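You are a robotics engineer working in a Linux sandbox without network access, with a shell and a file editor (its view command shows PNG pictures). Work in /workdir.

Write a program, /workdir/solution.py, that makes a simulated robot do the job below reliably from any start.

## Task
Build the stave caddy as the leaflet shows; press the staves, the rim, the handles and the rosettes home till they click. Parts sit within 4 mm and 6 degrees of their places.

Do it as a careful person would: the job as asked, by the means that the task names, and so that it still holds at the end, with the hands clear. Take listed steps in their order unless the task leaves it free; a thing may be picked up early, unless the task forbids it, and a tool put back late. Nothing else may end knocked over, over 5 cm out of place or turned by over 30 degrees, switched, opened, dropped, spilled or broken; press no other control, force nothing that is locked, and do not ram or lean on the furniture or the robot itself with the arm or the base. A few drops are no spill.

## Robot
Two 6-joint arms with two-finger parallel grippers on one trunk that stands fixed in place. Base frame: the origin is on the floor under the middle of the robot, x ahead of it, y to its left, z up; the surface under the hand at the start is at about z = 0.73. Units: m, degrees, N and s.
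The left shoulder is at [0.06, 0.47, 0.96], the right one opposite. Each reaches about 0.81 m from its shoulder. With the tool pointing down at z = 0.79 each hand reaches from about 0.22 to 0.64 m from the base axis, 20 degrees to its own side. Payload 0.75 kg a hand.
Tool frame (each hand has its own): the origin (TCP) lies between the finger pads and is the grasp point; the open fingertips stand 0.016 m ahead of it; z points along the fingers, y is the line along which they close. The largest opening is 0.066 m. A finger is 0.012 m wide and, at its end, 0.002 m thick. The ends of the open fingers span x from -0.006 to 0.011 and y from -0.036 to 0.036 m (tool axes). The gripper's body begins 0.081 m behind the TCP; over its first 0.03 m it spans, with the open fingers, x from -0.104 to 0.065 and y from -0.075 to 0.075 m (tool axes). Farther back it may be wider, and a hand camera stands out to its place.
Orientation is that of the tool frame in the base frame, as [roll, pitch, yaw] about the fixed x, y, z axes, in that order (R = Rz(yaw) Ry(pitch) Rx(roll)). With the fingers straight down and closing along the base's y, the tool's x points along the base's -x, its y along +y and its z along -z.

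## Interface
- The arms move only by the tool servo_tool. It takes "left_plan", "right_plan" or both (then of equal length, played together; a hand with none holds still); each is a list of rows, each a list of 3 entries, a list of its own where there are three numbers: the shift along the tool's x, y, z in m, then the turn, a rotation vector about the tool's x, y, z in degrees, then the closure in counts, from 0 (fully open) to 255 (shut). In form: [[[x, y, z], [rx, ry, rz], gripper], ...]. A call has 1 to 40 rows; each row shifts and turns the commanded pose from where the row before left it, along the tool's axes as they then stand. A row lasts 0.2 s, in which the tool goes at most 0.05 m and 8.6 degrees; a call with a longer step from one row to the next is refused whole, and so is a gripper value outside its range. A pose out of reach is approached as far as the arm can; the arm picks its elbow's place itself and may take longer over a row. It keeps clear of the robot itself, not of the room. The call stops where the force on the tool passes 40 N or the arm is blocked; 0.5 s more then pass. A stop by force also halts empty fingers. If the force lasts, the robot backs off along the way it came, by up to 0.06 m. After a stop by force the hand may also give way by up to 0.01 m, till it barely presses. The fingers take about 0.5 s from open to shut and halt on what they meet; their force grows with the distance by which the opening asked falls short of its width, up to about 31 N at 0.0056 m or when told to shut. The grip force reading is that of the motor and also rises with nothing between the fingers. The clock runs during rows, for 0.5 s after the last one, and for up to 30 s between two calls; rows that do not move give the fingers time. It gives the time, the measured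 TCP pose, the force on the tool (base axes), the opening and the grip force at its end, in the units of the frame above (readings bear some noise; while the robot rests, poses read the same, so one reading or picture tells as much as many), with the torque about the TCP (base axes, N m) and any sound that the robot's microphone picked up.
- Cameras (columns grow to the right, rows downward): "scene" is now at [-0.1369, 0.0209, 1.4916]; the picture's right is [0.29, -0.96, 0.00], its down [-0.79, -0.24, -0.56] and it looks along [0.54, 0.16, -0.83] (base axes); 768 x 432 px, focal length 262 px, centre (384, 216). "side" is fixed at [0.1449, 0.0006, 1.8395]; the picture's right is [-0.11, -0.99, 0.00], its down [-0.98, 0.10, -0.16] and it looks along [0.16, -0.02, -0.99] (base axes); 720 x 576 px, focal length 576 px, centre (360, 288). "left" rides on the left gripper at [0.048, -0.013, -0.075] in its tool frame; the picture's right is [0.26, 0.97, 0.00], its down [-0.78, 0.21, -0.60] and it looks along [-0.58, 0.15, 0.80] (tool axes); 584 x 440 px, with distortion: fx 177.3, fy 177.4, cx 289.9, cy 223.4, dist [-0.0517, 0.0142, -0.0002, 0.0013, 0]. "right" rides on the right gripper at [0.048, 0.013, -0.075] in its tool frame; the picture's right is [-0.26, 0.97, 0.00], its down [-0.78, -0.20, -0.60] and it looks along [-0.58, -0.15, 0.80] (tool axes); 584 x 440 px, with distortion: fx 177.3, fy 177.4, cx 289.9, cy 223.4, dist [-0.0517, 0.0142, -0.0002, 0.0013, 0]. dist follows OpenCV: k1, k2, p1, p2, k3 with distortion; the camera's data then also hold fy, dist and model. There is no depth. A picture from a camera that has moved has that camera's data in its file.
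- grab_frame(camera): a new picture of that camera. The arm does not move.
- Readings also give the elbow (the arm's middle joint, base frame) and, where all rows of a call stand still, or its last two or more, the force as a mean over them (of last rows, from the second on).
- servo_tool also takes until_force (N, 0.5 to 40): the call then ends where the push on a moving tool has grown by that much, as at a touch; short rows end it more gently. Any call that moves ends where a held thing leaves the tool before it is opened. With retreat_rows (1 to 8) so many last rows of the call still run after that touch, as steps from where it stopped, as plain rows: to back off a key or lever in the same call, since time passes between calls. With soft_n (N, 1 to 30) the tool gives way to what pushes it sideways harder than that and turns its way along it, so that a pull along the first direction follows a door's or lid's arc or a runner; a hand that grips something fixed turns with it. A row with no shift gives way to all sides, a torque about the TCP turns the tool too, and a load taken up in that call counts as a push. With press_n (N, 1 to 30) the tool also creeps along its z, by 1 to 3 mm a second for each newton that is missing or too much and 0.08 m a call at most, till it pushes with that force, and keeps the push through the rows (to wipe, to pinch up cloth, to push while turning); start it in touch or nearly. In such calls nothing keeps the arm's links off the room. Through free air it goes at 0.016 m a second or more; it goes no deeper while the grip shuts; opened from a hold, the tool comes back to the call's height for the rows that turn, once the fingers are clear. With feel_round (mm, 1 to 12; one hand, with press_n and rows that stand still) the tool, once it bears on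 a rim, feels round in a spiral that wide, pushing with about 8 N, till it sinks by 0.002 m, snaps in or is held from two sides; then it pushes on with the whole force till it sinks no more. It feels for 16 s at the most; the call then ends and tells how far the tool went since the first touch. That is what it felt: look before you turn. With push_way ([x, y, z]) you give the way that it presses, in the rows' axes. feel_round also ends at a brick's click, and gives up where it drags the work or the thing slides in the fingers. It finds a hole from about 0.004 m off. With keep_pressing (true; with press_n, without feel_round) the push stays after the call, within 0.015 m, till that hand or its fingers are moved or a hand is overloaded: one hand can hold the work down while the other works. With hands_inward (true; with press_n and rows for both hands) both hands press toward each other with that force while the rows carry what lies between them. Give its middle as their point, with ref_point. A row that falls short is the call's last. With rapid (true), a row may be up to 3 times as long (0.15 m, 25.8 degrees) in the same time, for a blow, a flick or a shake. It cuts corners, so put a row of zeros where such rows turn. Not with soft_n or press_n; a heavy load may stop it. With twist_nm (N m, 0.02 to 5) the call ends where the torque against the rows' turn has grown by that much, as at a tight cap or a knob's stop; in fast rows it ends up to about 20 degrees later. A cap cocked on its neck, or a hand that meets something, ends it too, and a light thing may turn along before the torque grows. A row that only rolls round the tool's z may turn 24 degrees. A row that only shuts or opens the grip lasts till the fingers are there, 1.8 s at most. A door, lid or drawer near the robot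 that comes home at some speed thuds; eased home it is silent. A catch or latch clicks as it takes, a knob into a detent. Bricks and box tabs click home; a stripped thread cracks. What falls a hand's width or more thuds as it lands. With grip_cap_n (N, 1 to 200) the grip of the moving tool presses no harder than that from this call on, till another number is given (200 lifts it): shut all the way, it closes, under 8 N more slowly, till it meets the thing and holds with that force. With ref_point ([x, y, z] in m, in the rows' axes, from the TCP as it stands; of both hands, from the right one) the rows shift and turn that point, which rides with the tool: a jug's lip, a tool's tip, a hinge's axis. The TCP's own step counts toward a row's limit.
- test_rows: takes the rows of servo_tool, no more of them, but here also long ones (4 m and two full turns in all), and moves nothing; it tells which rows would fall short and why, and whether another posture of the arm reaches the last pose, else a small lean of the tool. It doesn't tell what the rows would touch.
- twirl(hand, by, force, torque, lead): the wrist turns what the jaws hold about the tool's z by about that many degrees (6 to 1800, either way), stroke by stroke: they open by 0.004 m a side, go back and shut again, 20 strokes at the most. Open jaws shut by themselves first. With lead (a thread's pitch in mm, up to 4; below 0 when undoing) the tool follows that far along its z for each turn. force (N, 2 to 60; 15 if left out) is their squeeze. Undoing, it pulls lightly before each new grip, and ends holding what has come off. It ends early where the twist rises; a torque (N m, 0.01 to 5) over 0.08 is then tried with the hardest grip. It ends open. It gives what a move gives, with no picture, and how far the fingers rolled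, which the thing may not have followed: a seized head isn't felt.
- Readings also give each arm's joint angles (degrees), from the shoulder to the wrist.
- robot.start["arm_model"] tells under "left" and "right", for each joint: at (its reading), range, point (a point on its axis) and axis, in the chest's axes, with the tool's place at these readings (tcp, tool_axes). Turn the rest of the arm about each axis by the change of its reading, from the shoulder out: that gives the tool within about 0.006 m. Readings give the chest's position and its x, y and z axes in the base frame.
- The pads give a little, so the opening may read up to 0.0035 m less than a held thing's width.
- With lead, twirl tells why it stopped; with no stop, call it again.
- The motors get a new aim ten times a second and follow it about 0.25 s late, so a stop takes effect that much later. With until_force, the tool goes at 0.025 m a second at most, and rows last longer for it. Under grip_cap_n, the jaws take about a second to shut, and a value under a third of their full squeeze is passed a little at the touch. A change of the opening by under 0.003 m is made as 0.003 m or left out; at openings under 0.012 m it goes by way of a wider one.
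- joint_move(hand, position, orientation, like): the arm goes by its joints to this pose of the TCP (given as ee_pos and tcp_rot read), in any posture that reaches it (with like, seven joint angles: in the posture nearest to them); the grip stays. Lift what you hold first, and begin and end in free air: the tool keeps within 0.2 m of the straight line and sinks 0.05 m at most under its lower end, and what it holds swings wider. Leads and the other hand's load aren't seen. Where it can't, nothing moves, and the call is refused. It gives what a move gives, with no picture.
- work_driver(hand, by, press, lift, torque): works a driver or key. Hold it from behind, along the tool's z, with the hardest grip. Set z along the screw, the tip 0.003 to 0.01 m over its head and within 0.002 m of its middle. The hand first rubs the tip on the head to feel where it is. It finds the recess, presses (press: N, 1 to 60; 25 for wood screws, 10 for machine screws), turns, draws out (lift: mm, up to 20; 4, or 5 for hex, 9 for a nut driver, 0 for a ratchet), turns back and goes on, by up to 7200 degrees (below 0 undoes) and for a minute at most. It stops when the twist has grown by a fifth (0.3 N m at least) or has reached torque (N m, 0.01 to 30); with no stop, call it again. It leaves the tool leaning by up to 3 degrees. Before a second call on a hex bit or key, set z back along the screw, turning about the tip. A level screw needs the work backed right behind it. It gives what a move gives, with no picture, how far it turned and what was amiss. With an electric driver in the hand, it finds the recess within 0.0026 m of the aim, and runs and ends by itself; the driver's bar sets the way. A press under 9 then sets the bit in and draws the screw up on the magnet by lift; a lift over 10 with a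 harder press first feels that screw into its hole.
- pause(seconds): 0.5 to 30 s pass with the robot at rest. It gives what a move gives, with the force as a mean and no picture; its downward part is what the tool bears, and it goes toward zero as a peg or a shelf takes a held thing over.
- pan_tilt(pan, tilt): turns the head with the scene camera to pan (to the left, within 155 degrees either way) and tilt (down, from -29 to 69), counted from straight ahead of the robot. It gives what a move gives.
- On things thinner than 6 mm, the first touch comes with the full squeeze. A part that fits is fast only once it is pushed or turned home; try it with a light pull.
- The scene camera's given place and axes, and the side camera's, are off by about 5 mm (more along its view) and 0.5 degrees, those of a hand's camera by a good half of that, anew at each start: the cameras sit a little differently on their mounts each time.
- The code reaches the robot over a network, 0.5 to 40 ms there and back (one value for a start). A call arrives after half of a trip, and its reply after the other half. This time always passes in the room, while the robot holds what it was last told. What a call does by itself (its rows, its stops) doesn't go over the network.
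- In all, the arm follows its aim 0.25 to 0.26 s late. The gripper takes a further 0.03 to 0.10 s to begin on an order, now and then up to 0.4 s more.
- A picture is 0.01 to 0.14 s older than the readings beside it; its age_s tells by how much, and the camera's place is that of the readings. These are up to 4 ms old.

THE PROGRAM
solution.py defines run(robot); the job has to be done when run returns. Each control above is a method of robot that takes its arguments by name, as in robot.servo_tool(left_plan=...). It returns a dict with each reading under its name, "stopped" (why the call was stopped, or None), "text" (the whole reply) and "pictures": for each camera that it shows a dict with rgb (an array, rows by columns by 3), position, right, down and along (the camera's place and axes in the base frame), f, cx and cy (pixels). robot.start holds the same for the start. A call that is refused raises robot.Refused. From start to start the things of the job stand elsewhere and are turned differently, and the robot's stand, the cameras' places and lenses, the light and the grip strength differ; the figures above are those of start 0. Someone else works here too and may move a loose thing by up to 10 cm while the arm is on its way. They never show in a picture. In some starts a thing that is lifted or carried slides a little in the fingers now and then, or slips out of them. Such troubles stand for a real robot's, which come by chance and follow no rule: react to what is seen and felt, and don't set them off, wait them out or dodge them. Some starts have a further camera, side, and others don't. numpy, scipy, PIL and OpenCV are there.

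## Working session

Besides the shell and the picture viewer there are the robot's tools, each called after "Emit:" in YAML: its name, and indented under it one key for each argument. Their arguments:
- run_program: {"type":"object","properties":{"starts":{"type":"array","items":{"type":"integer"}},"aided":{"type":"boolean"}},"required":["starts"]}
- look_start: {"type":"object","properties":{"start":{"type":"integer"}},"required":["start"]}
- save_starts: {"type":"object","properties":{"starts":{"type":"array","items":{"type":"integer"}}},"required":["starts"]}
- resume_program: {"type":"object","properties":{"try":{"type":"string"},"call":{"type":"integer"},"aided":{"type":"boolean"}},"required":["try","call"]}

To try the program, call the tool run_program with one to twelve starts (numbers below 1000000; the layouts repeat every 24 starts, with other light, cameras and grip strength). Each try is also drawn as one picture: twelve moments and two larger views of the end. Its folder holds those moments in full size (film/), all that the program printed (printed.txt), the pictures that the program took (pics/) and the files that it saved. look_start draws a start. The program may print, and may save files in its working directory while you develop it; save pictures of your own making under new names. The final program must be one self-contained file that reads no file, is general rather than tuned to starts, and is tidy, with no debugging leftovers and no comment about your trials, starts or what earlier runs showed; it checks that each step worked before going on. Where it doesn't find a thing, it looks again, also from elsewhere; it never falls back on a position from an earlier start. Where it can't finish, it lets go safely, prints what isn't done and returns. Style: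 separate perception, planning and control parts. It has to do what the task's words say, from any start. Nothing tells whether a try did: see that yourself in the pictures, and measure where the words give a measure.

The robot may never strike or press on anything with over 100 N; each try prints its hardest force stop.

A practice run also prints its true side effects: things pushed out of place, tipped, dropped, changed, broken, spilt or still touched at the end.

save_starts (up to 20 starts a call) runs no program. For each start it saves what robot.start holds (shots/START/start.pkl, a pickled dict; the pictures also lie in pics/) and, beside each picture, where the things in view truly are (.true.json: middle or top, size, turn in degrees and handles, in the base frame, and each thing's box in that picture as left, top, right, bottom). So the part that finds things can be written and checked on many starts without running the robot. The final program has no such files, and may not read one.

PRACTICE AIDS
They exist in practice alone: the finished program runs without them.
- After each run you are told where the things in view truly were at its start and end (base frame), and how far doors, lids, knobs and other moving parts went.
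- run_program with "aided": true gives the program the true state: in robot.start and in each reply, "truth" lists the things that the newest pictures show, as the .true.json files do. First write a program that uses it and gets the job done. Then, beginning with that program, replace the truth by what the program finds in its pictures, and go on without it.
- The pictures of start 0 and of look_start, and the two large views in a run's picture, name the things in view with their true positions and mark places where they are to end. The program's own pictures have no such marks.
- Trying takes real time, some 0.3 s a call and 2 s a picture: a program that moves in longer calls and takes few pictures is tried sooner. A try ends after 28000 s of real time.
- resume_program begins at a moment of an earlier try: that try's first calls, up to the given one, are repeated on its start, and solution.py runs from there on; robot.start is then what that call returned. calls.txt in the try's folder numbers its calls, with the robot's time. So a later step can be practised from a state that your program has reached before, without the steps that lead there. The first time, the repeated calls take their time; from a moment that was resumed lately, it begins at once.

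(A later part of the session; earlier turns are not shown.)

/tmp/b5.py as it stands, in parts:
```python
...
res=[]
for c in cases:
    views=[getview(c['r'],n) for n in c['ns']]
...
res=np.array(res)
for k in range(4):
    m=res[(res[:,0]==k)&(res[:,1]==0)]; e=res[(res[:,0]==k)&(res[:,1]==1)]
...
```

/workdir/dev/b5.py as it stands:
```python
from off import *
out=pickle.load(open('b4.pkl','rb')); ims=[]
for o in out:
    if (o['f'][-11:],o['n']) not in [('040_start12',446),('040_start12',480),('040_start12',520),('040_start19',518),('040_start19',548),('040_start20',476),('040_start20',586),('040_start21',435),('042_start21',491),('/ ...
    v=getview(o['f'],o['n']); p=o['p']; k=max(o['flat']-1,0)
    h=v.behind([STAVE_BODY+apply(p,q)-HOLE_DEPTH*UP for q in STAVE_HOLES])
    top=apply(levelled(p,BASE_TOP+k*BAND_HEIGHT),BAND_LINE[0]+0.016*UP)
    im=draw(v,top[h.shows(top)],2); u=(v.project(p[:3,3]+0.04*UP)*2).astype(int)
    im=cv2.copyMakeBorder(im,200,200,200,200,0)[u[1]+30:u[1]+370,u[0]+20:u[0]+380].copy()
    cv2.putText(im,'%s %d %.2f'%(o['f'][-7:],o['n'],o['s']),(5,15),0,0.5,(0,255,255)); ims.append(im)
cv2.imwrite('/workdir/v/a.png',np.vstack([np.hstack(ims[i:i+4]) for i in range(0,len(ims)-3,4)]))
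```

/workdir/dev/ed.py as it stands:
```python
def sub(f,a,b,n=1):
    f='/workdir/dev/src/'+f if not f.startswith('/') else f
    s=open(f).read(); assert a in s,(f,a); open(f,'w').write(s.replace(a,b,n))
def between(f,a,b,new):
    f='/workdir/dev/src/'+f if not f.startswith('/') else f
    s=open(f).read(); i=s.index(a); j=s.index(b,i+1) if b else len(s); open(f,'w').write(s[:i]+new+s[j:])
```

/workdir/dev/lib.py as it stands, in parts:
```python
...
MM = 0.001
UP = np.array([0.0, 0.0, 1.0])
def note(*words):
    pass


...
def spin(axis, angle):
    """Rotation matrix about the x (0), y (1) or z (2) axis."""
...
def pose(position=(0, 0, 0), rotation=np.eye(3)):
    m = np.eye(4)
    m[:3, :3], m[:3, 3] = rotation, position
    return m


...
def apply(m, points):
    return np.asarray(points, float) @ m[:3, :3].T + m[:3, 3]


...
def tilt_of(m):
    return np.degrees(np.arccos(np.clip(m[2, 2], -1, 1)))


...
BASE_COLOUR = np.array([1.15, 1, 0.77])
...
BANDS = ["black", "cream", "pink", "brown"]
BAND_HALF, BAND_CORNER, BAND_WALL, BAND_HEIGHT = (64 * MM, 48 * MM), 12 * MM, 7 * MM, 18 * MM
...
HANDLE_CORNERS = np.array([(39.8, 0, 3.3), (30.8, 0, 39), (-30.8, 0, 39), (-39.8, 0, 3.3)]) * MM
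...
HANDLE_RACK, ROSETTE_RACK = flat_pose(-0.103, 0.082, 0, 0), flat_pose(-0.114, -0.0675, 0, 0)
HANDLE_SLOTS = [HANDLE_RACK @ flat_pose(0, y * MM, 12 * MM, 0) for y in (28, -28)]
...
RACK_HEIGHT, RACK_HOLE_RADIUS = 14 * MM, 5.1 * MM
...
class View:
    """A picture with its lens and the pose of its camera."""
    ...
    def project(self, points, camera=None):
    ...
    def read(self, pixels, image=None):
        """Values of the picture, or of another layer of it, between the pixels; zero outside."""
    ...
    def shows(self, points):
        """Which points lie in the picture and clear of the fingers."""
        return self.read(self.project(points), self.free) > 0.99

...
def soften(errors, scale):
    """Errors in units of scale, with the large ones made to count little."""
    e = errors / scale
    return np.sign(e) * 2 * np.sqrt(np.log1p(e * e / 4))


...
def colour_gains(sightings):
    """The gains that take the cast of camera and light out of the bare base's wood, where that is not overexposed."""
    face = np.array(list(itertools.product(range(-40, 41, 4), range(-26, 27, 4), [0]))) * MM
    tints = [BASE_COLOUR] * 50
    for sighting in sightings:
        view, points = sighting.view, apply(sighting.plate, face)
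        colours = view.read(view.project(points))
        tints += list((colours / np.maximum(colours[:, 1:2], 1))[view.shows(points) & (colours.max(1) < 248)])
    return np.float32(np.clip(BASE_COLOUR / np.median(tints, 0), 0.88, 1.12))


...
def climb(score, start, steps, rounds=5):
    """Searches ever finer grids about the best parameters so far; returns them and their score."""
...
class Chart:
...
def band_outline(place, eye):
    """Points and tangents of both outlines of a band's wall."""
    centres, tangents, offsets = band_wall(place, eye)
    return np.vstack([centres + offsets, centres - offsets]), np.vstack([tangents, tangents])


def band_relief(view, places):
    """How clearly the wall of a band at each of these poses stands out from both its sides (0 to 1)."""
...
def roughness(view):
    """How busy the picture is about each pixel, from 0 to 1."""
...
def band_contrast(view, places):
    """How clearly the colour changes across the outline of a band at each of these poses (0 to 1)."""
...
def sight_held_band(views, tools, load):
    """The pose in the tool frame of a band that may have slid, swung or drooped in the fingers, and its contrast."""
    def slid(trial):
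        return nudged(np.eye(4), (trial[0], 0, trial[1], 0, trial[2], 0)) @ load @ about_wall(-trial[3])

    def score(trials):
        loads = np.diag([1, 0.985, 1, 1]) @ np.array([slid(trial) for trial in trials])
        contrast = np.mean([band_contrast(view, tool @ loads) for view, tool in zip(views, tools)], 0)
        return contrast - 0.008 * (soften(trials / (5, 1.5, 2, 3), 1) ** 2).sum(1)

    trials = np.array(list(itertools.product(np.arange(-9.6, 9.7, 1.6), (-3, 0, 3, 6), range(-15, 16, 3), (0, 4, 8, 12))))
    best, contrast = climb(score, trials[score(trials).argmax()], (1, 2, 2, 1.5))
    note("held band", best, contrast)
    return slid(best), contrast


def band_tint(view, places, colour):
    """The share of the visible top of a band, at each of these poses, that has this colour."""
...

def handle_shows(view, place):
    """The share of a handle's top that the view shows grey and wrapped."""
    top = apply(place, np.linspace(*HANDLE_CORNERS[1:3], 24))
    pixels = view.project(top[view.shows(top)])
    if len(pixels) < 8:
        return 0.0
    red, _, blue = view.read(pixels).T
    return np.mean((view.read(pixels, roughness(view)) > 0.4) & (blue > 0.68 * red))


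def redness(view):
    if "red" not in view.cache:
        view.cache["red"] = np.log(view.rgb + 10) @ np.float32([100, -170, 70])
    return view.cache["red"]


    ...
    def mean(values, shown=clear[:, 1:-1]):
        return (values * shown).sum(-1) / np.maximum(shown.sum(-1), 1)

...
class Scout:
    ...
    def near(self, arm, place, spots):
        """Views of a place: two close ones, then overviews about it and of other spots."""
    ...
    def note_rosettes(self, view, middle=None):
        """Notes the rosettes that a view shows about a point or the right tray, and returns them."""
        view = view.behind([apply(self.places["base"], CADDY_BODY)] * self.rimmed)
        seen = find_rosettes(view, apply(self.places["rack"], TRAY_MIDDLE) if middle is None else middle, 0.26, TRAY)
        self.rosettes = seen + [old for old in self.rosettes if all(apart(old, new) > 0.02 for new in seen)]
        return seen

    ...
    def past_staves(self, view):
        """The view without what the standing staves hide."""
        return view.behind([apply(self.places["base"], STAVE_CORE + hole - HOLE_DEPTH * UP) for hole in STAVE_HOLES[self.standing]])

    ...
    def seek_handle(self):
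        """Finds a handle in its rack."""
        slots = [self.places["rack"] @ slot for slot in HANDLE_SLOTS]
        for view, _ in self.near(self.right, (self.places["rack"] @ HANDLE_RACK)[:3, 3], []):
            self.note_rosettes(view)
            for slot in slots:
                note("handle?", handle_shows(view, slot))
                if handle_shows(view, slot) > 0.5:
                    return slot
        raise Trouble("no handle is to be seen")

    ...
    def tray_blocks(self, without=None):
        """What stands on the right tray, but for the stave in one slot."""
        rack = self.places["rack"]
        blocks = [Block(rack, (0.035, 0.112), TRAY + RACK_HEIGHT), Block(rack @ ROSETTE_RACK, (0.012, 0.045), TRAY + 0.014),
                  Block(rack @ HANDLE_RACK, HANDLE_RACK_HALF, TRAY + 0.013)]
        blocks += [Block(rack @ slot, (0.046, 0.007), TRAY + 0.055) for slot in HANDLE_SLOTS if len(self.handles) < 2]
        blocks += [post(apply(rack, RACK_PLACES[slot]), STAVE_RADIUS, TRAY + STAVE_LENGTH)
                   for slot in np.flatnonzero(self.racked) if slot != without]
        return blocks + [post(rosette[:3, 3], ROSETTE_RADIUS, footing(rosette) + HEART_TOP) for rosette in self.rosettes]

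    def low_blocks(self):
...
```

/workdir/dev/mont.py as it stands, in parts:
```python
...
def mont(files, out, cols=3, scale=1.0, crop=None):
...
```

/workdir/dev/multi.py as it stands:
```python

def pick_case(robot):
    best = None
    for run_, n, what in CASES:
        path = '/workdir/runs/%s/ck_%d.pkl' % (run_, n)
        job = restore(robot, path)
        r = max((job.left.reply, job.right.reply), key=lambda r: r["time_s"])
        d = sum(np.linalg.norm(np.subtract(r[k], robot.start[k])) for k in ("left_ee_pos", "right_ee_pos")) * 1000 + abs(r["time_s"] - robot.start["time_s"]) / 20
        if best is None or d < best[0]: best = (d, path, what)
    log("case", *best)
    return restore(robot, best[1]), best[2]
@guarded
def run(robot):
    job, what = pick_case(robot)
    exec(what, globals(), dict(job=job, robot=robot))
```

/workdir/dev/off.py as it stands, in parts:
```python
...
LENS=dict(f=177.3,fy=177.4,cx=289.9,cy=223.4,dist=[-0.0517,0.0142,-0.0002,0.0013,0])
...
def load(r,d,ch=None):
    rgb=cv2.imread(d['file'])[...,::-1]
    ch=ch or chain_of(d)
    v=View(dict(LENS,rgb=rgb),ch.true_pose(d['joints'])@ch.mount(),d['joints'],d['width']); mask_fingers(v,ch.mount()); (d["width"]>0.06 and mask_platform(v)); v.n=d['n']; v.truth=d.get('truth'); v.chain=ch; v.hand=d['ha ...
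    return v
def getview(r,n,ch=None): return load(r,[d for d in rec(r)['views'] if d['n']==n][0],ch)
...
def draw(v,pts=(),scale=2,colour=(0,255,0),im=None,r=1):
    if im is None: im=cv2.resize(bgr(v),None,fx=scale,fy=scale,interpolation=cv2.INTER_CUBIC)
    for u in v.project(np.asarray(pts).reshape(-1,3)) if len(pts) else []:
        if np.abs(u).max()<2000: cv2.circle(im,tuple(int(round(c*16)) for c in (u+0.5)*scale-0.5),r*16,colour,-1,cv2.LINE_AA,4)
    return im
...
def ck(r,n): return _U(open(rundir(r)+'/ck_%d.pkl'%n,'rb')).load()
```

```bash
cd /workdir/dev; sed -i 's/b,sb=fit(views,tools,c\[.load.\],0.5,2)/b,sb=fit(views,tools,c["load"],float(sys.argv[1]),2.5)/; s/^for c in cases:/for c in [c for c in cases if c["layer"]==1]:/; s/for k in range(4):/for k in [1]:/' /tmp/b5.py; (./py /tmp/b5.py 0 > /tmp/o1 2>&1 & ./py /tmp/b5.py 0.2 > /tmp/o2 2>&1; wait); cat /tmp/o1 /tmp/o2
cat > /tmp/h3.py <<'E'
from off import *
rows=pickle.load(open('/tmp/hrows.pkl','rb'))
F=[]
for r,n,rgb,cam,free,rack,k in rows:
    v=View(dict(LENS,rgb=rgb),cam); v.free=free.astype(np.float32)
    for i,s in enumerate(HANDLE_SLOTS):
        top=apply(rack@s,np.linspace(*HANDLE_CORNERS[1:3],24)); top=v.project(top[v.shows(top)])
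        st=apply(rack,np.linspace((0,-0.1,RACK_HEIGHT),(0,0.1,RACK_HEIGHT),24)); st=v.project(st[v.shows(st)])
        if min(len(top),len(st))<8: print('few',r,n,len(top),len(st)); continue
        f=lambda p:(lambda c:c[:,2]/c[:,0])(v.read(p))
        F.append((i>=k,f(top)/np.median(f(st)),v.read(top,roughness(v))))
for a in (1.25,1.3,1.35,1.4):
    for b in (0.3,0.33,0.36,0.4):
        s=np.array([(p,np.mean((x>a)&(y>b))) for p,x,y in F]); print(a,b,np.sort(s[s[:,0]==1,1])[:4],np.sort(s[s[:,0]==0,1])[-3:])
E
./py /tmp/h3.py
```

```text
098_start332 1 [486, 488] False [ 1.    0.23  0.02 -0.69] 0.58 [0.85 1.17 1.   4.14] 0.59
1 old [ 0.15 -0.11  0.28  2.03] [0.58 0.37 0.81 1.2 ] 0.53/0.51 new [ 0.14 -0.3   0.32  2.35] [0.58 0.56 0.78 1.13] 0.53/0.51
098_start326 1 [510, 512] True [-0.79 -0.92  1.38  1.5 ] 0.61 [-0.55 -1.52 -1.6   1.36] 0.61
098_start329 1 [553, 555] True [0.6  0.15 1.11 0.9 ] 0.59 [0.84 0.   0.6  3.5 ] 0.63
098_start332 1 [486, 488] False [ 1.    0.23  0.02 -0.69] 0.58 [0.79 0.48 1.21 5.08] 0.61
1 old [ 0.15 -0.11  0.28  2.03] [0.58 0.37 0.81 1.2 ] 0.53/0.51 new [ 0.28 -0.38  0.22  2.72] [0.65 0.65 1.18 1.31] 0.55/0.51
few /workdir/runs/096_start223 626 24 6
few /workdir/runs/096_start223 626 24 6
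few /workdir/runs/096_start249 716 24 7
few /workdir/runs/096_start249 716 24 7
few /workdir/runs/096_start284 625 24 7
few /workdir/runs/096_start284 625 24 7
1.25 0.3 [0.79 0.88 0.88 0.88] [0.29 0.33 0.58]
1.25 0.33 [0.75 0.79 0.79 0.83] [0.25 0.25 0.58]
1.25 0.36 [0.5  0.56 0.58 0.67] [0.12 0.21 0.58]
1.25 0.4 [0.29 0.39 0.42 0.42] [0.04 0.12 0.58]
1.3 0.3 [0.79 0.88 0.88 0.88] [0.21 0.21 0.46]
1.3 0.33 [0.75 0.79 0.79 0.83] [0.17 0.21 0.46]
1.3 0.36 [0.5  0.56 0.58 0.67] [0.08 0.17 0.46]
1.3 0.4 [0.29 0.39 0.42 0.42] [0.04 0.08 0.46]
1.35 0.3 [0.79 0.88 0.88 0.88] [0.17 0.21 0.38]
1.35 0.33 [0.75 0.79 0.79 0.79] [0.17 0.21 0.38]
1.35 0.36 [0.5  0.56 0.58 0.62] [0.08 0.17 0.38]
1.35 0.4 [0.29 0.39 0.42 0.42] [0.04 0.08 0.38]
1.4 0.3 [0.5  0.62 0.79 0.83] [0.04 0.04 0.33]
1.4 0.33 [0.5  0.62 0.75 0.79] [0.04 0.04 0.33]
1.4 0.36 [0.5  0.5  0.54 0.56] [0.   0.04 0.33]
1.4 0.4 [0.29 0.38 0.39 0.42] [0.   0.04 0.33]
```

```bash
cd /workdir/dev; cat > /tmp/e.py <<'E'
from ed import *
between("47_handle.py","def handle_shows(view, place):","def redness(view):",'''def handle_shows(view, place, rack):
    """The share of a handle's top that the view shows wrapped, and greyer than the stave rack's wood."""
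    lines = apply(place, HANDLE_CORNERS[1:3]), apply(rack, [(0, -0.1, RACK_HEIGHT), (0, 0.1, RACK_HEIGHT)])
    top, wood = (view.project(points[view.shows(points)]) for points in (np.linspace(*line, 40) for line in lines))
    if len(top) < 12 or len(wood) < 5:
        return 0.0
    grey, brown = (colours[:, 2] / np.maximum(colours[:, 0], 1) for colours in map(view.read, (top, wood)))
    return np.mean((view.read(top, roughness(view)) > 0.3) & (grey > 1.33 * np.median(brown)))


''')
sub("70_job.py",'''        slots = [self.places["rack"] @ slot for slot in HANDLE_SLOTS]
        for view, _ in self.near(self.right, (self.places["rack"] @ HANDLE_RACK)[:3, 3], []):
            self.note_rosettes(view)
            for slot in slots:
                note("handle?", handle_shows(view, slot))
                if handle_shows(view, slot) > 0.5:
                    return slot
''','''        rack = self.places["rack"]
        for view, _ in self.near(self.right, (rack @ HANDLE_RACK)[:3, 3], []):
            self.note_rosettes(view)
            for slot in HANDLE_SLOTS:
                note("handle?", handle_shows(view, rack @ slot, rack))
                if handle_shows(view, rack @ slot, rack) > 0.6:
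                    return rack @ slot
''')
sub("44_bands.py","soften(trials / (5, 1.5, 2, 3), 1)","soften((trials - (0, 0, 0, 2.5)) / (5, 1.5, 2, 3), 1)")
sub("44_bands.py","(0, 4, 8, 12))))","(0, 2, 4, 6, 9, 12))))")
sub("35_calib.py","np.clip(BASE_COLOUR / np.median(tints, 0), 0.88, 1.12)","np.clip((BASE_COLOUR / np.median(tints, 0)) ** 0.75, 0.9, 1.1)")
sub("35_calib.py","The gains that take the cast of camera and light out of the bare base's wood, where that is not overexposed.","The gains that take most of the cast of camera and light out of the bare base's wood, where that is not overexposed.")
E
./py /tmp/e.py; cat py lib.py | head -20; sed -n '/^def climb/,/^def /p' src/*.py
cat > /tmp/c1.py <<'E'
from off import *
r='098_start332'
ims=[]
for ns in ((496,498),(567,569),(709,711)):
    job=ck(r,ns[1]); base=job.places['base']; layer=1
    views=[job.past_staves(getview(r,n)) for n in ns]
    for v in views: v.rgb=np.minimum(v.rgb*job.left.gains,255)
    def poses(trials):
        middles = np.array([pose(t[:3] * MM, spin(2,t[5])@spin(1, t[4]) @ spin(0, t[3])) for t in trials])
        return base @ middles @ pose(-BAND_HEIGHT / 2 * UP)
    def score(trials):
        return np.concatenate([np.mean([band_contrast(view, places) * band_tint(view, places, BANDS[layer]) for view in views], 0)
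                               for places in np.array_split(poses(trials), len(trials) // 1000 + 1)])
    rng=np.random.default_rng(0); t=time.time()
    tr=np.column_stack([rng.uniform(-7,-1,3000),rng.uniform(-23,-17,3000),rng.uniform(65,71,3000),rng.uniform(-42,42,(3000,2)),rng.uniform(-25,25,3000)])
    s=score(tr); print(time.time()-t)
    fits=sorted([climb(score,tr[k],(2,2,2,3,3,3),5) for k in s.argsort()[-5:]],key=lambda f:-f[1]); print(fits,time.time()-t)
    P=poses([fits[0][0]]); print(tilt_of(P[0]),[(band_contrast(v,P),band_tint(v,P,'cream'),band_relief(v,P)) for v in views])
    ims+=[draw(v,band_outline(P[0],v.eye)[0],scale=2)[:460,300:860] for v in views]
mont(ims,'/workdir/v/a.png',3)
E
./py /tmp/c1.py
```

```text
#!/bin/bash
cd /workdir/dev; PYTHONPATH=/workdir/dev:$PYTHONPATH python "$@"
"""Builds the stave caddy: pad, ten staves, four bands, rim, two handles and two rosettes.

Sections: geometry, kit and robot data, perception, control, planning, the job.
Lengths are in metres, angles in degrees, poses are 4 x 4 matrices in the base frame.
"""
import contextlib
import copy
import functools
import itertools

import cv2
import numpy as np
from scipy import ndimage
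from scipy.spatial.transform import Rotation

MM = 0.001
UP = np.array([0.0, 0.0, 1.0])

def climb(score, start, steps, rounds=5):
    """Searches ever finer grids about the best parameters so far; returns them and their score."""
    best, steps = np.array(start, float), np.array(steps, float)
    reach = range(-2, 3) if len(best) <= 3 else range(-1, 2)
    grid = np.array(list(itertools.product(reach, repeat=len(best))))
    for _ in range(rounds):
        trials = best + grid * steps
        scores = score(trials)
        best, steps = trials[scores.argmax()], steps * (0.5 if len(best) <= 3 else 0.7)
    return best, scores.max()


def laid_out(trials, points, shift=True):
1.1827030181884766
[(array([ -5.1 , -20.38,  69.18,  38.62, -14.46, -12.95]), np.float64(0.627899107845848)), (array([ -5.3 , -20.  ,  69.8 ,  38.59, -14.72, -13.17]), np.float64(0.6275844161840904)), (array([ -5.52, -20.08,  69.95,  38.71, -15.28, -13.37]), np.float64(0.6273353490927829)), (array([ -5.49, -20.01,  69.79,  38.91, -15.04, -13.47]), np.float64(0.627327774194)), (array([ -4.87, -20.26,  67.  ,  37.63, -12.34, -12.76]), np.float64(0.6038561337528561))] 7.839515447616577
40.84019233559936 [(array([0.62]), array([1.]), array([0.36])), (array([0.64]), array([1.]), array([0.47]))]
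1.1217641830444336
[(array([ -5.01, -20.49,  68.62,  38.91, -13.6 , -13.47]), np.float64(0.6311974885056078)), (array([ -5.08, -20.19,  69.21,  39.02, -14.11, -13.26]), np.float64(0.6309681841077767)), (array([ -4.6 , -20.04,  68.36,  38.35, -12.9 , -13.16]), np.float64(0.6288199397604473)), (array([ -5.25, -20.08,  70.16,  39.02, -14.56, -13.68]), np.float64(0.6253708273346661)), (array([ -4.39, -20.26,  65.6 ,  37.63, -11.12, -12.76]), np.float64(0.5885839825338137))] 6.394594669342041
40.86153213877679 [(array([0.64]), array([1.]), array([0.44])), (array([0.63]), array([1.]), array([0.34]))]
0.8897783756256104
[(array([ -5.73, -20.08,  70.16,  39.02, -15.28, -13.68]), np.float64(0.6262256694289874)), (array([ -5.55, -19.95,  70.  ,  38.91, -15.04, -13.47]), np.float64(0.6258738886521373)), (array([ -5.79, -20.38,  70.32,  39.34, -15.76, -13.85]), np.float64(0.6254842425329667)), (array([ -5.1 , -20.26,  69.  ,  38.66, -14.56, -13.29]), np.float64(0.6225659558567187)), (array([ -1.25, -19.01,  63.2 ,  39.7 , -23.56, -18.14]), np.float64(0.4902951050320761))] 5.5450897216796875
41.45950019399551 [(array([0.63]), array([1.]), array([0.37])), (array([0.62]), array([1.]), array([0.47]))]
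```

View /workdir/v/a.png

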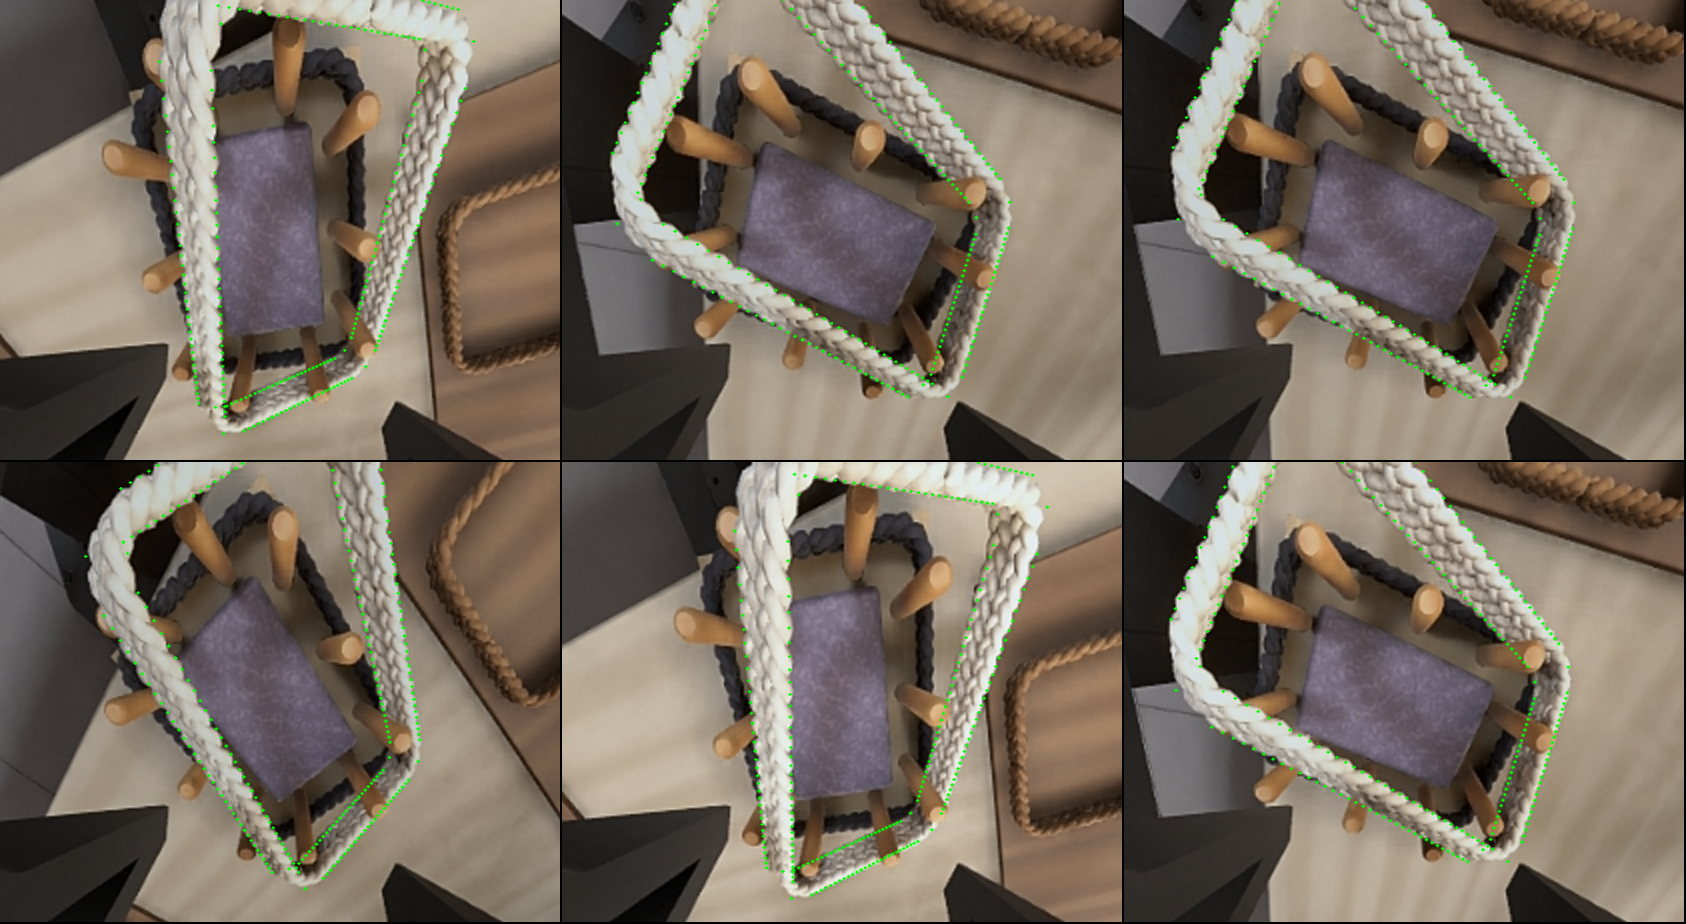

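```bash
cd /workdir/dev; ls; wc -l src/*; cat src/44_bands.py
```

```text
an2.py
an3.py
an4.py
an5.py
an6.py
an7.py
an8.py
an9.py
b1.pkl
b1.py
b2.pkl
b2.py
b3.py
b4.pkl
b4.py
b4.txt
b5.py
b6.py
b7.py
build.sh
c1.py
c2.py
c2_0.pkl
c2_1.pkl
c3.py
c4.py
c5.py
cal1.pkl
cal1.py
cal2.py
cal3.pkl
cal3.py
cal4.py
cam.py
ch_006_start0.pkl
ch_006_start3.pkl
ckname.py
crop.py
devlog.py
e1.py
e10.py
e11.py
e12.py
e13.py
e14.py
e15.py
e16.py
e2.py
e20.py
e21.py
e22.py
e23.py
e24.py
e3.py
e30.py
e31.py
e32.py
e4.py
e5.py
e6.py
e7.py
e8.py
e9.py
ed.py
final.py
fing.pkl
fing.py
fing2.py
geo.py
h1.py
h10.py
h11.py
h2.py
h3.py
h4.py
h5.py
h6.py
h7.py
h8.py
h9.py
hb.pkl
hb.py
k1.py
lib.py
lib_old.py
m1.py
m2.py
m3.py
m4.py
m5.py
m6.py
m7.py
mont.py
mres.sh
multi.py
mv.py
near.py
off.py
p1.py
p2.py
p3.py
pd.py
pd2.py
plot.py
pm.py
py
q.py
q1.py
q10.py
q11.pkl
q11.py
q12.py
q13.py
q14.py
q15.py
q16.py
q17.py
q18.py
q19.py
q2.py
q20.py
q21.py
q22.py
q23.py
q24.py
q25.py
q26.py
q27.py
q28.py
q29.py
q3.py
q30.py
q31.py
q4.pkl
q4.py
q5.py
q6.py
q7.py
q8.py
q9.py
r1.py
r2.pkl
r2.py
r3.py
r39.py
r39b.py
r39c.py
r39d.py
r39e.py
r39f.py
r39g.py
r39h.py
r4.py
r5.py
res.sh
ro1.py
ro2.py
ro3.py
ro4.py
ro5.py
ro6.py
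ro7.py
ro8.py
ro9.py
rp.py
rp2.py
rp3.py
s1.pkl
s1.py
s2.py
s3.py
s4.py
src
src_046
src_060
src_064
src_073
src_074
src_078
src_079
src_081
src_087
src_095
src_096
src_098
t.py
t1.py
t2.py
t3.py
t4.py
t5.py
t6.py
t7.py
t8.py
t9.npy
t9.py
t_pr.py
t_pr2.py
t_pr3.py
t_pr4.py
t_pr5.py
t_rim.py
t_sh.py
tb.py
tid.py
tidy_080.py
tidy_097.py
tr.py
views.py
vp.py
x10.py
x11.py
x2.py
x3.py
x4.py
x5.py
x6.py
x7.py
x8.py
x9.py
x_base.py
   125 src/00_head.py
    66 src/05_kit.py
    80 src/10_robot.py
   207 src/20_view.py
   105 src/30_holes.py
    50 src/35_calib.py
   192 src/40_edges.py
    19 src/41_table.py
    83 src/42_staves.py
    50 src/43_pad.py
   166 src/44_bands.py
    62 src/46_rim.py
   173 src/47_handle.py
    36 src/48_caddy.py
   102 src/49_fallen.py
   238 src/50_control.py
   316 src/60_plan.py
   340 src/70_job.py
   641 src/80_steps.py
   221 src/82_top.py
    17 src/90_run.py
  3289 total


def ring_line(half_x, half_y, radius, step):
    """Points and tangents along a rectangle with rounded corners."""
    points, tangents = [], []
    for angle, (out, along) in zip((0, 90, 180, 270), itertools.cycle([(half_x, half_y), (half_y, half_x)])):
        straight = np.linspace(radius - along, along - radius, int(2 * along / step))
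        points += [out * heading(angle) + s * heading(angle + 90) for s in straight]
        points.append((out - radius) * heading(angle) + (along - radius) * heading(angle + 90) + radius * heading(angle + 45))
        tangents += [heading(angle + 90)] * len(straight) + [heading(angle + 135)]
    return np.array(points), np.array(tangents)


BAND_LINE = ring_line(*BAND_HALF, BAND_CORNER, 3.5 * MM)


def band_wall(places, eye):
    """Middle points and tangents of a band's wall, and the offsets to its outline as seen from the eye."""
    axes, origins = np.swapaxes(places[..., :3, :3], -1, -2), places[..., None, :3, 3]
    centres, tangents, up = (BAND_LINE[0] + BAND_HEIGHT / 2 * UP) @ axes + origins, BAND_LINE[1] @ axes, axes[..., 2:, :]
    side = unit(np.cross(tangents, centres - eye))
    return centres, tangents, 3 * MM * side + 5.2 * MM * np.sign((side * up).sum(-1, keepdims=True)) * up


def band_outline(place, eye):
    """Points and tangents of both outlines of a band's wall."""
    centres, tangents, offsets = band_wall(place, eye)
    return np.vstack([centres + offsets, centres - offsets]), np.vstack([tangents, tangents])


def band_relief(view, places):
    """How clearly the wall of a band at each of these poses stands out from both its sides (0 to 1)."""
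    if "relief" not in view.cache:
        light = cv2.GaussianBlur(np.log(view.rgb + 25), (0, 0), 0.8)
        grey = light.mean(2, keepdims=True)
        view.cache["relief"] = np.dstack([0.6 * grey + 1.5 * (light - grey), 0.5 * roughness(view)]).astype(np.float32)
    centres, tangents, offsets = band_wall(places, view.eye)
    beyond = offsets + 3 * MM * unit(np.cross(tangents, np.cross(offsets, tangents)))
    pixels = view.project(np.array([centres + beyond, centres - beyond, centres + 0.55 * offsets, centres - 0.55 * offsets]))
    looks = view.read(pixels, view.cache["relief"])
    looks = ndimage.uniform_filter1d(looks, 3, axis=-2, mode="wrap")
    contrast = np.linalg.norm(looks[:2, None] - looks[2:], axis=-1).min((0, 1))
    shown = (view.read(pixels, view.free) > 0.99).all(0)
    return (shown * contrast / (contrast + 0.15)).sum(-1) / np.maximum(shown.sum(-1), 0.5 * shown.shape[-1])


def roughness(view):
    """How busy the picture is about each pixel, from 0 to 1."""
    if "rough" not in view.cache:
        light = cv2.GaussianBlur(np.log(view.rgb + 25), (0, 0), 0.8)
        slope = np.hypot(cv2.Sobel(light, cv2.CV_32F, 1, 0), cv2.Sobel(light, cv2.CV_32F, 0, 1)).mean(2) / 8
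        view.cache["rough"] = cv2.GaussianBlur(slope / (slope + 0.04), (0, 0), 1.0)
    return view.cache["rough"]


def band_guesses(view, middle, half, z):
    """Poses of rings that are as large as a band and rougher than what is about them."""
    chart = Chart(middle, half, z + 0.6 * BAND_HEIGHT, 2 * MM)
    shown = view.shows(chart.points)
    if not shown.any():
        return []
    layer = chart.of(view, roughness(view))
    layer = shown * (layer - np.median(layer[shown]))

    def paint(x, y):
        beyond = box_distance(x, y, *BAND_HALF, BAND_CORNER)
        wall, inside, outside = np.abs(beyond) < 4 * MM, np.abs(beyond + 20 * MM) < 6 * MM, np.abs(beyond - 16 * MM) < 4 * MM
        return wall / wall.sum() - 0.7 * inside / inside.sum() - 0.3 * outside / outside.sum()

    found = chart.matches(layer, paint, 0.1, np.arange(0, 180, 4), 6, 0.06)
    return [flat_pose(x, y, z, yaw) for x, y, yaw, score in found if score > 0.16]


def fit_band(views, place):
    """The pose of a band that lies flat, from a guess, and how well its outline and relief bear it out."""
    def relief(trials):
        places = np.array([moved(place, trial) for trial in trials])
        return np.mean([band_relief(view, places) for view in views], 0)

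    start, best = climb(relief, np.zeros(3), (4, 4, 2.5), 3)
    change, marks = fit_outline(views, lambda c, eye: band_outline(moved(place, start + c), eye), (2, 2, 1.5), reaches=(3, 2, 1.5))
    return moved(place, start + change), (support(marks) + best) / 2


def band_contrast(view, places):
    """How clearly the colour changes across the outline of a band at each of these poses (0 to 1)."""
    if "hue" not in view.cache:
        light = cv2.GaussianBlur(np.log(view.rgb + 25), (0, 0), 1.0)
        view.cache["hue"] = 4 * light - 3.7 * light.mean(2, keepdims=True)
    centres, tangents, offsets = band_wall(places, view.eye)
    across = 1.5 * MM * unit(np.cross(tangents, np.cross(offsets, tangents)))
    pixels = view.project(centres + np.multiply.outer([1, -1], [offsets - across, offsets + across]))
    hues, shown = view.read(pixels, view.cache["hue"]), (view.read(pixels, view.free) > 0.99).all(1)
    changes = ndimage.uniform_filter1d((hues[:, 0] - hues[:, 1]) * shown[..., None], 5, axis=-2, mode="wrap")
    contrast = np.linalg.norm(changes, axis=-1)
    return (contrast / (contrast + 0.15) * shown).sum((0, -1)) / np.maximum(shown.sum((0, -1)), 0.6 * shown.shape[-1])


def about_wall(roll):
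    """The turn about the gripped wall, in a band's frame, that raises the opposite wall."""
    pivot = np.array([0, BAND_HALF[1], BAND_HEIGHT / 2])
    return pose(pivot, spin(0, -roll)) @ pose(-pivot)


def sight_held_band(views, tools, load):
    """The pose in the tool frame of a band that may have slid, swung or drooped in the fingers, and its contrast."""
    def slid(trial):
        return nudged(np.eye(4), (trial[0], 0, trial[1], 0, trial[2], 0)) @ load @ about_wall(-trial[3])

    def score(trials):
        loads = np.diag([1, 0.985, 1, 1]) @ np.array([slid(trial) for trial in trials])
        contrast = np.mean([band_contrast(view, tool @ loads) for view, tool in zip(views, tools)], 0)
        return contrast - 0.008 * (soften((trials - (0, 0, 0, 2.5)) / (5, 1.5, 2, 3), 1) ** 2).sum(1)

    trials = np.array(list(itertools.product(np.arange(-9.6, 9.7, 1.6), (-3, 0, 3, 6), range(-15, 16, 3), (0, 2, 4, 6, 9, 12))))
    best, contrast = climb(score, trials[score(trials).argmax()], (1, 2, 2, 1.5))
    note("held band", best, contrast)
    return slid(best), contrast


def band_tint(view, places, colour):
    """The share of the visible top of a band, at each of these poses, that has this colour."""
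    if colour not in view.cache:
        red, green, blue = np.moveaxis(cv2.GaussianBlur(view.rgb + 10, (0, 0), 1), -1, 0)
        brown = (red > 1.3 * blue) & (red * blue < 1.17 * green ** 2)
        colours = np.select([brown, red + blue - 2 * green > 21, green < 120], ["brown", "pink", "black"], "cream")
        view.cache[colour] = np.float32(colours == colour)
    pixels = view.project(band_wall(places, view.eye)[0] + 5.5 * MM * places[..., None, :3, 2])
    shown = view.read(pixels, view.free) > 0.99
    return (view.read(pixels, view.cache[colour]) * shown).sum(-1) / np.maximum(shown.sum(-1), 0.35 * shown.shape[-1])


def sight_placed_band(views, base, layer):
    """The pose of a band that has been let go over the staves, on its layer, caught by their tops or wedged between
    them; None if it is not there.
    """
    def poses(trials):
        middles = np.array([pose(trial[:3] * MM, spin(1, trial[4]) @ spin(0, trial[3])) for trial in trials])
        return base @ middles @ pose(-BAND_HEIGHT / 2 * UP)

    def score(trials):
        return np.concatenate([np.mean([band_contrast(view, places) * band_tint(view, places, BANDS[layer]) for view in views], 0)
                               for places in np.array_split(poses(trials), len(trials) // 1000 + 1)])

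    middle = (layer + 0.5) * BAND_HEIGHT / MM
    seated = np.array(list(itertools.product(range(-2, 3), range(-2, 3), middle + np.array([-2, 0, 2]), [0], [0])))
    caught = np.array(list(itertools.product(range(-9, 10, 3), range(-12, 13, 3), (88, 92, 96), range(-40, 41, 8),
                                             range(-21, 22, 7))), float)
    caught[:, 2] -= np.abs(np.sin(np.radians(caught[:, 3:]))) @ BAND_HALF[::-1] / MM
    caught = caught[caught[:, 2] > middle + 4]
    wedged = np.array(list(itertools.product(range(-4, 5, 2), (-21, -19, -17, 17, 19, 21), middle + np.array([0, 4]), (-5, 0, 5), [0])))
    scores = score(seated)
    askew = [climb(score, trials[score(trials).argmax()], (1.5, 1.5, 2, 3, 3), 4) for trials in (caught, wedged)]
    best, likeness = max((seated[scores.argmax()], scores.max() + 0.03), *askew, key=lambda fit: fit[1])
    note("band on", best, likeness, scores.max(), [a[1] for a in askew])
    return poses([best])[0] if likeness > 0.45 else None


def find_bands(view, middle, half, z):
    """The poses of the bands that the view seems to show at height z, by colour."""
    found = {}
    for place, backing in sorted((fit_band([view], guess) for guess in band_guesses(view, middle, half, z)), key=lambda fit: -fit[1]):
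        for colour in BANDS:
            if backing > 0.47 and band_tint(view, place, colour) > 0.6:
                found.setdefault(colour, place)
    return found
```

```bash
cd /workdir/dev; cat /tmp/c1.py; cat build.sh; cat ed.py; cat mres.sh; diff -r src_098 src
```

```text
from off import *
r='098_start332'
ims=[]
for ns in ((496,498),(567,569),(709,711)):
    job=ck(r,ns[1]); base=job.places['base']; layer=1
    views=[job.past_staves(getview(r,n)) for n in ns]
    for v in views: v.rgb=np.minimum(v.rgb*job.left.gains,255)
    def poses(trials):
        middles = np.array([pose(t[:3] * MM, spin(2,t[5])@spin(1, t[4]) @ spin(0, t[3])) for t in trials])
        return base @ middles @ pose(-BAND_HEIGHT / 2 * UP)
    def score(trials):
        return np.concatenate([np.mean([band_contrast(view, places) * band_tint(view, places, BANDS[layer]) for view in views], 0)
                               for places in np.array_split(poses(trials), len(trials) // 1000 + 1)])
    rng=np.random.default_rng(0); t=time.time()
    tr=np.column_stack([rng.uniform(-7,-1,3000),rng.uniform(-23,-17,3000),rng.uniform(65,71,3000),rng.uniform(-42,42,(3000,2)),rng.uniform(-25,25,3000)])
    s=score(tr); print(time.time()-t)
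    fits=sorted([climb(score,tr[k],(2,2,2,3,3,3),5) for k in s.argsort()[-5:]],key=lambda f:-f[1]); print(fits,time.time()-t)
    P=poses([fits[0][0]]); print(tilt_of(P[0]),[(band_contrast(v,P),band_tint(v,P,'cream'),band_relief(v,P)) for v in views])
    ims+=[draw(v,band_outline(P[0],v.eye)[0],scale=2)[:460,300:860] for v in views]
mont(ims,'/workdir/v/a.png',3)
#!/bin/bash
# usage: build.sh [extra files...]  -> dev/lib.py (library) and solution.py (library + extras)
cd /workdir/dev
cat src/*.py > lib.py
cat lib.py "$@" > ../solution.py
def sub(f,a,b,n=1):
    f='/workdir/dev/src/'+f if not f.startswith('/') else f
    s=open(f).read(); assert a in s,(f,a); open(f,'w').write(s.replace(a,b,n))
def between(f,a,b,new):
    f='/workdir/dev/src/'+f if not f.startswith('/') else f
    s=open(f).read(); i=s.index(a); j=s.index(b,i+1) if b else len(s); open(f,'w').write(s[:i]+new+s[j:])
#!/bin/bash
# usage: mres.sh "CASES list" [extra scripts]
cd /workdir/dev; echo "CASES = $1" > ckname.py; shift; ./build.sh devlog.py ckname.py "$@" multi.py && python -c "import lib"
diff -r src_098/35_calib.py src/35_calib.py
43c43
<     """The gains that take the cast of camera and light out of the bare base's wood, where that is not overexposed."""
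---
>     """The gains that take most of the cast of camera and light out of the bare base's wood, where that is not overexposed."""
50c50
<     return np.float32(np.clip(BASE_COLOUR / np.median(tints, 0), 0.88, 1.12))
---
>     return np.float32(np.clip((BASE_COLOUR / np.median(tints, 0)) ** 0.75, 0.9, 1.1))
diff -r src_098/44_bands.py src/44_bands.py
113c113
<         return contrast - 0.008 * (soften(trials / (5, 1.5, 2, 3), 1) ** 2).sum(1)
---
>         return contrast - 0.008 * (soften((trials - (0, 0, 0, 2.5)) / (5, 1.5, 2, 3), 1) ** 2).sum(1)
115c115
<     trials = np.array(list(itertools.product(np.arange(-9.6, 9.7, 1.6), (-3, 0, 3, 6), range(-15, 16, 3), (0, 4, 8, 12))))
---
>     trials = np.array(list(itertools.product(np.arange(-9.6, 9.7, 1.6), (-3, 0, 3, 6), range(-15, 16, 3), (0, 2, 4, 6, 9, 12))))
diff -r src_098/47_handle.py src/47_handle.py
44,48c44,48
< def handle_shows(view, place):
<     """The share of a handle's top that the view shows grey and wrapped."""
<     top = apply(place, np.linspace(*HANDLE_CORNERS[1:3], 24))
<     pixels = view.project(top[view.shows(top)])
<     if len(pixels) < 8:
---
> def handle_shows(view, place, rack):
>     """The share of a handle's top that the view shows wrapped, and greyer than the stave rack's wood."""
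>     lines = apply(place, HANDLE_CORNERS[1:3]), apply(rack, [(0, -0.1, RACK_HEIGHT), (0, 0.1, RACK_HEIGHT)])
>     top, wood = (view.project(points[view.shows(points)]) for points in (np.linspace(*line, 40) for line in lines))
>     if len(top) < 12 or len(wood) < 5:
50,51c50,51
<     red, _, blue = view.read(pixels).T
<     return np.mean((view.read(pixels, roughness(view)) > 0.4) & (blue > 0.68 * red))
---
>     grey, brown = (colours[:, 2] / np.maximum(colours[:, 0], 1) for colours in map(view.read, (top, wood)))
>     return np.mean((view.read(top, roughness(view)) > 0.3) & (grey > 1.33 * np.median(brown)))
diff -r src_098/70_job.py src/70_job.py
277,278c277,278
<         slots = [self.places["rack"] @ slot for slot in HANDLE_SLOTS]
<         for view, _ in self.near(self.right, (self.places["rack"] @ HANDLE_RACK)[:3, 3], []):
---
>         rack = self.places["rack"]
>         for view, _ in self.near(self.right, (rack @ HANDLE_RACK)[:3, 3], []):
280,283c280,283
<             for slot in slots:
<                 note("handle?", handle_shows(view, slot))
<                 if handle_shows(view, slot) > 0.5:
<                     return slot
---
>             for slot in HANDLE_SLOTS:
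>                 note("handle?", handle_shows(view, rack @ slot, rack))
>                 if handle_shows(view, rack @ slot, rack) > 0.6:
>                     return rack @ slot
```

```bash
cd /workdir/dev; grep -n "def " src/80_steps.py; sed -n '/def band_sits/,/def press_rim/p' src/80_steps.py | head -260
```

```text
15:    def clicks(self):
19:    def clicked(self):
23:    def persist(self, arm, take, put, sits):
40:    def back_off(self, arm):
51:    def push_home(self, arm, tool, point, depth, opening, firmly=True):
85:    def tap_home(self, arm, point, place, blocks, give):
100:    def centre_base(self):
128:    def haul(self, arm, start, end):
150:    def lay_pad(self):
155:    def take_pad(self, arm):
182:    def slide_pad(self, arm, pad, end, blocks):
193:    def put_pad(self, arm):
203:    def pad_sits(self, arm):
214:    def mind_pad(self, arm):
231:    def set_staves(self):
240:    def free_holes(self):
245:    def stave_top(self):
248:    def take_stave(self, arm):
279:    def over_stave(self, arm, foot, blocks):
286:    def pluck_stave(self, arm):
300:    def gather_stave(self, arm):
320:    def turn_stave(self, arm):
336:    def move_stave(self, ways, blocks):
358:    def turn_of(self, arm):
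368:    def shove_base(self, point, blocks):
383:    def pick_stave(self, arm, stave, grip):
409:    def put_stave(self, arm):
417:        def upright(foot):
420:        def sight(view, close):
450:    def stave_sits(self, arm):
472:    def slip_on_bands(self):
481:    def band_places(self, depth):
485:    def take_band(self, arm):
499:    def free_band(self, arm, grip, band):
507:    def hook(self, arm, band, grip):
523:    def leave_play(self, arm):
539:    def reach_for(self, arm, part, grip, width, offset):
552:    def close_on(self, arm, grip, bodies):
560:    def set_down(self, arm, tool):
568:    def put_back(self, arm):
571:    def lift_clear(self, arm):
580:    def hover(self, arm, places, blocks=()):
586:    def confirm_caddy(self, arm, view, needed=True):
600:    def put_band(self, arm):
605:        def sight(view):
614:        def held_at(drawn, up, tilt):
631:    def band_sits(self, arm):
    def band_sits(self, arm):
        """Whether the band lies level round the staves; one that has caught on them is noted."""
        arm.closure, views = 0, []
        while self.offered and len(views) < 2:
            views.append(self.past_staves(self.seek_caddy(arm)))
            band = sight_placed_band(views, self.places["base"], self.layers)
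            sits = band is not None and tilt_of(band) < 4 and gap(band, levelled(self.places["base"], self.layer_height()))[0] < 9 * MM
            self.caught = None if sits else band
            if sits:
                return True
        return False
```

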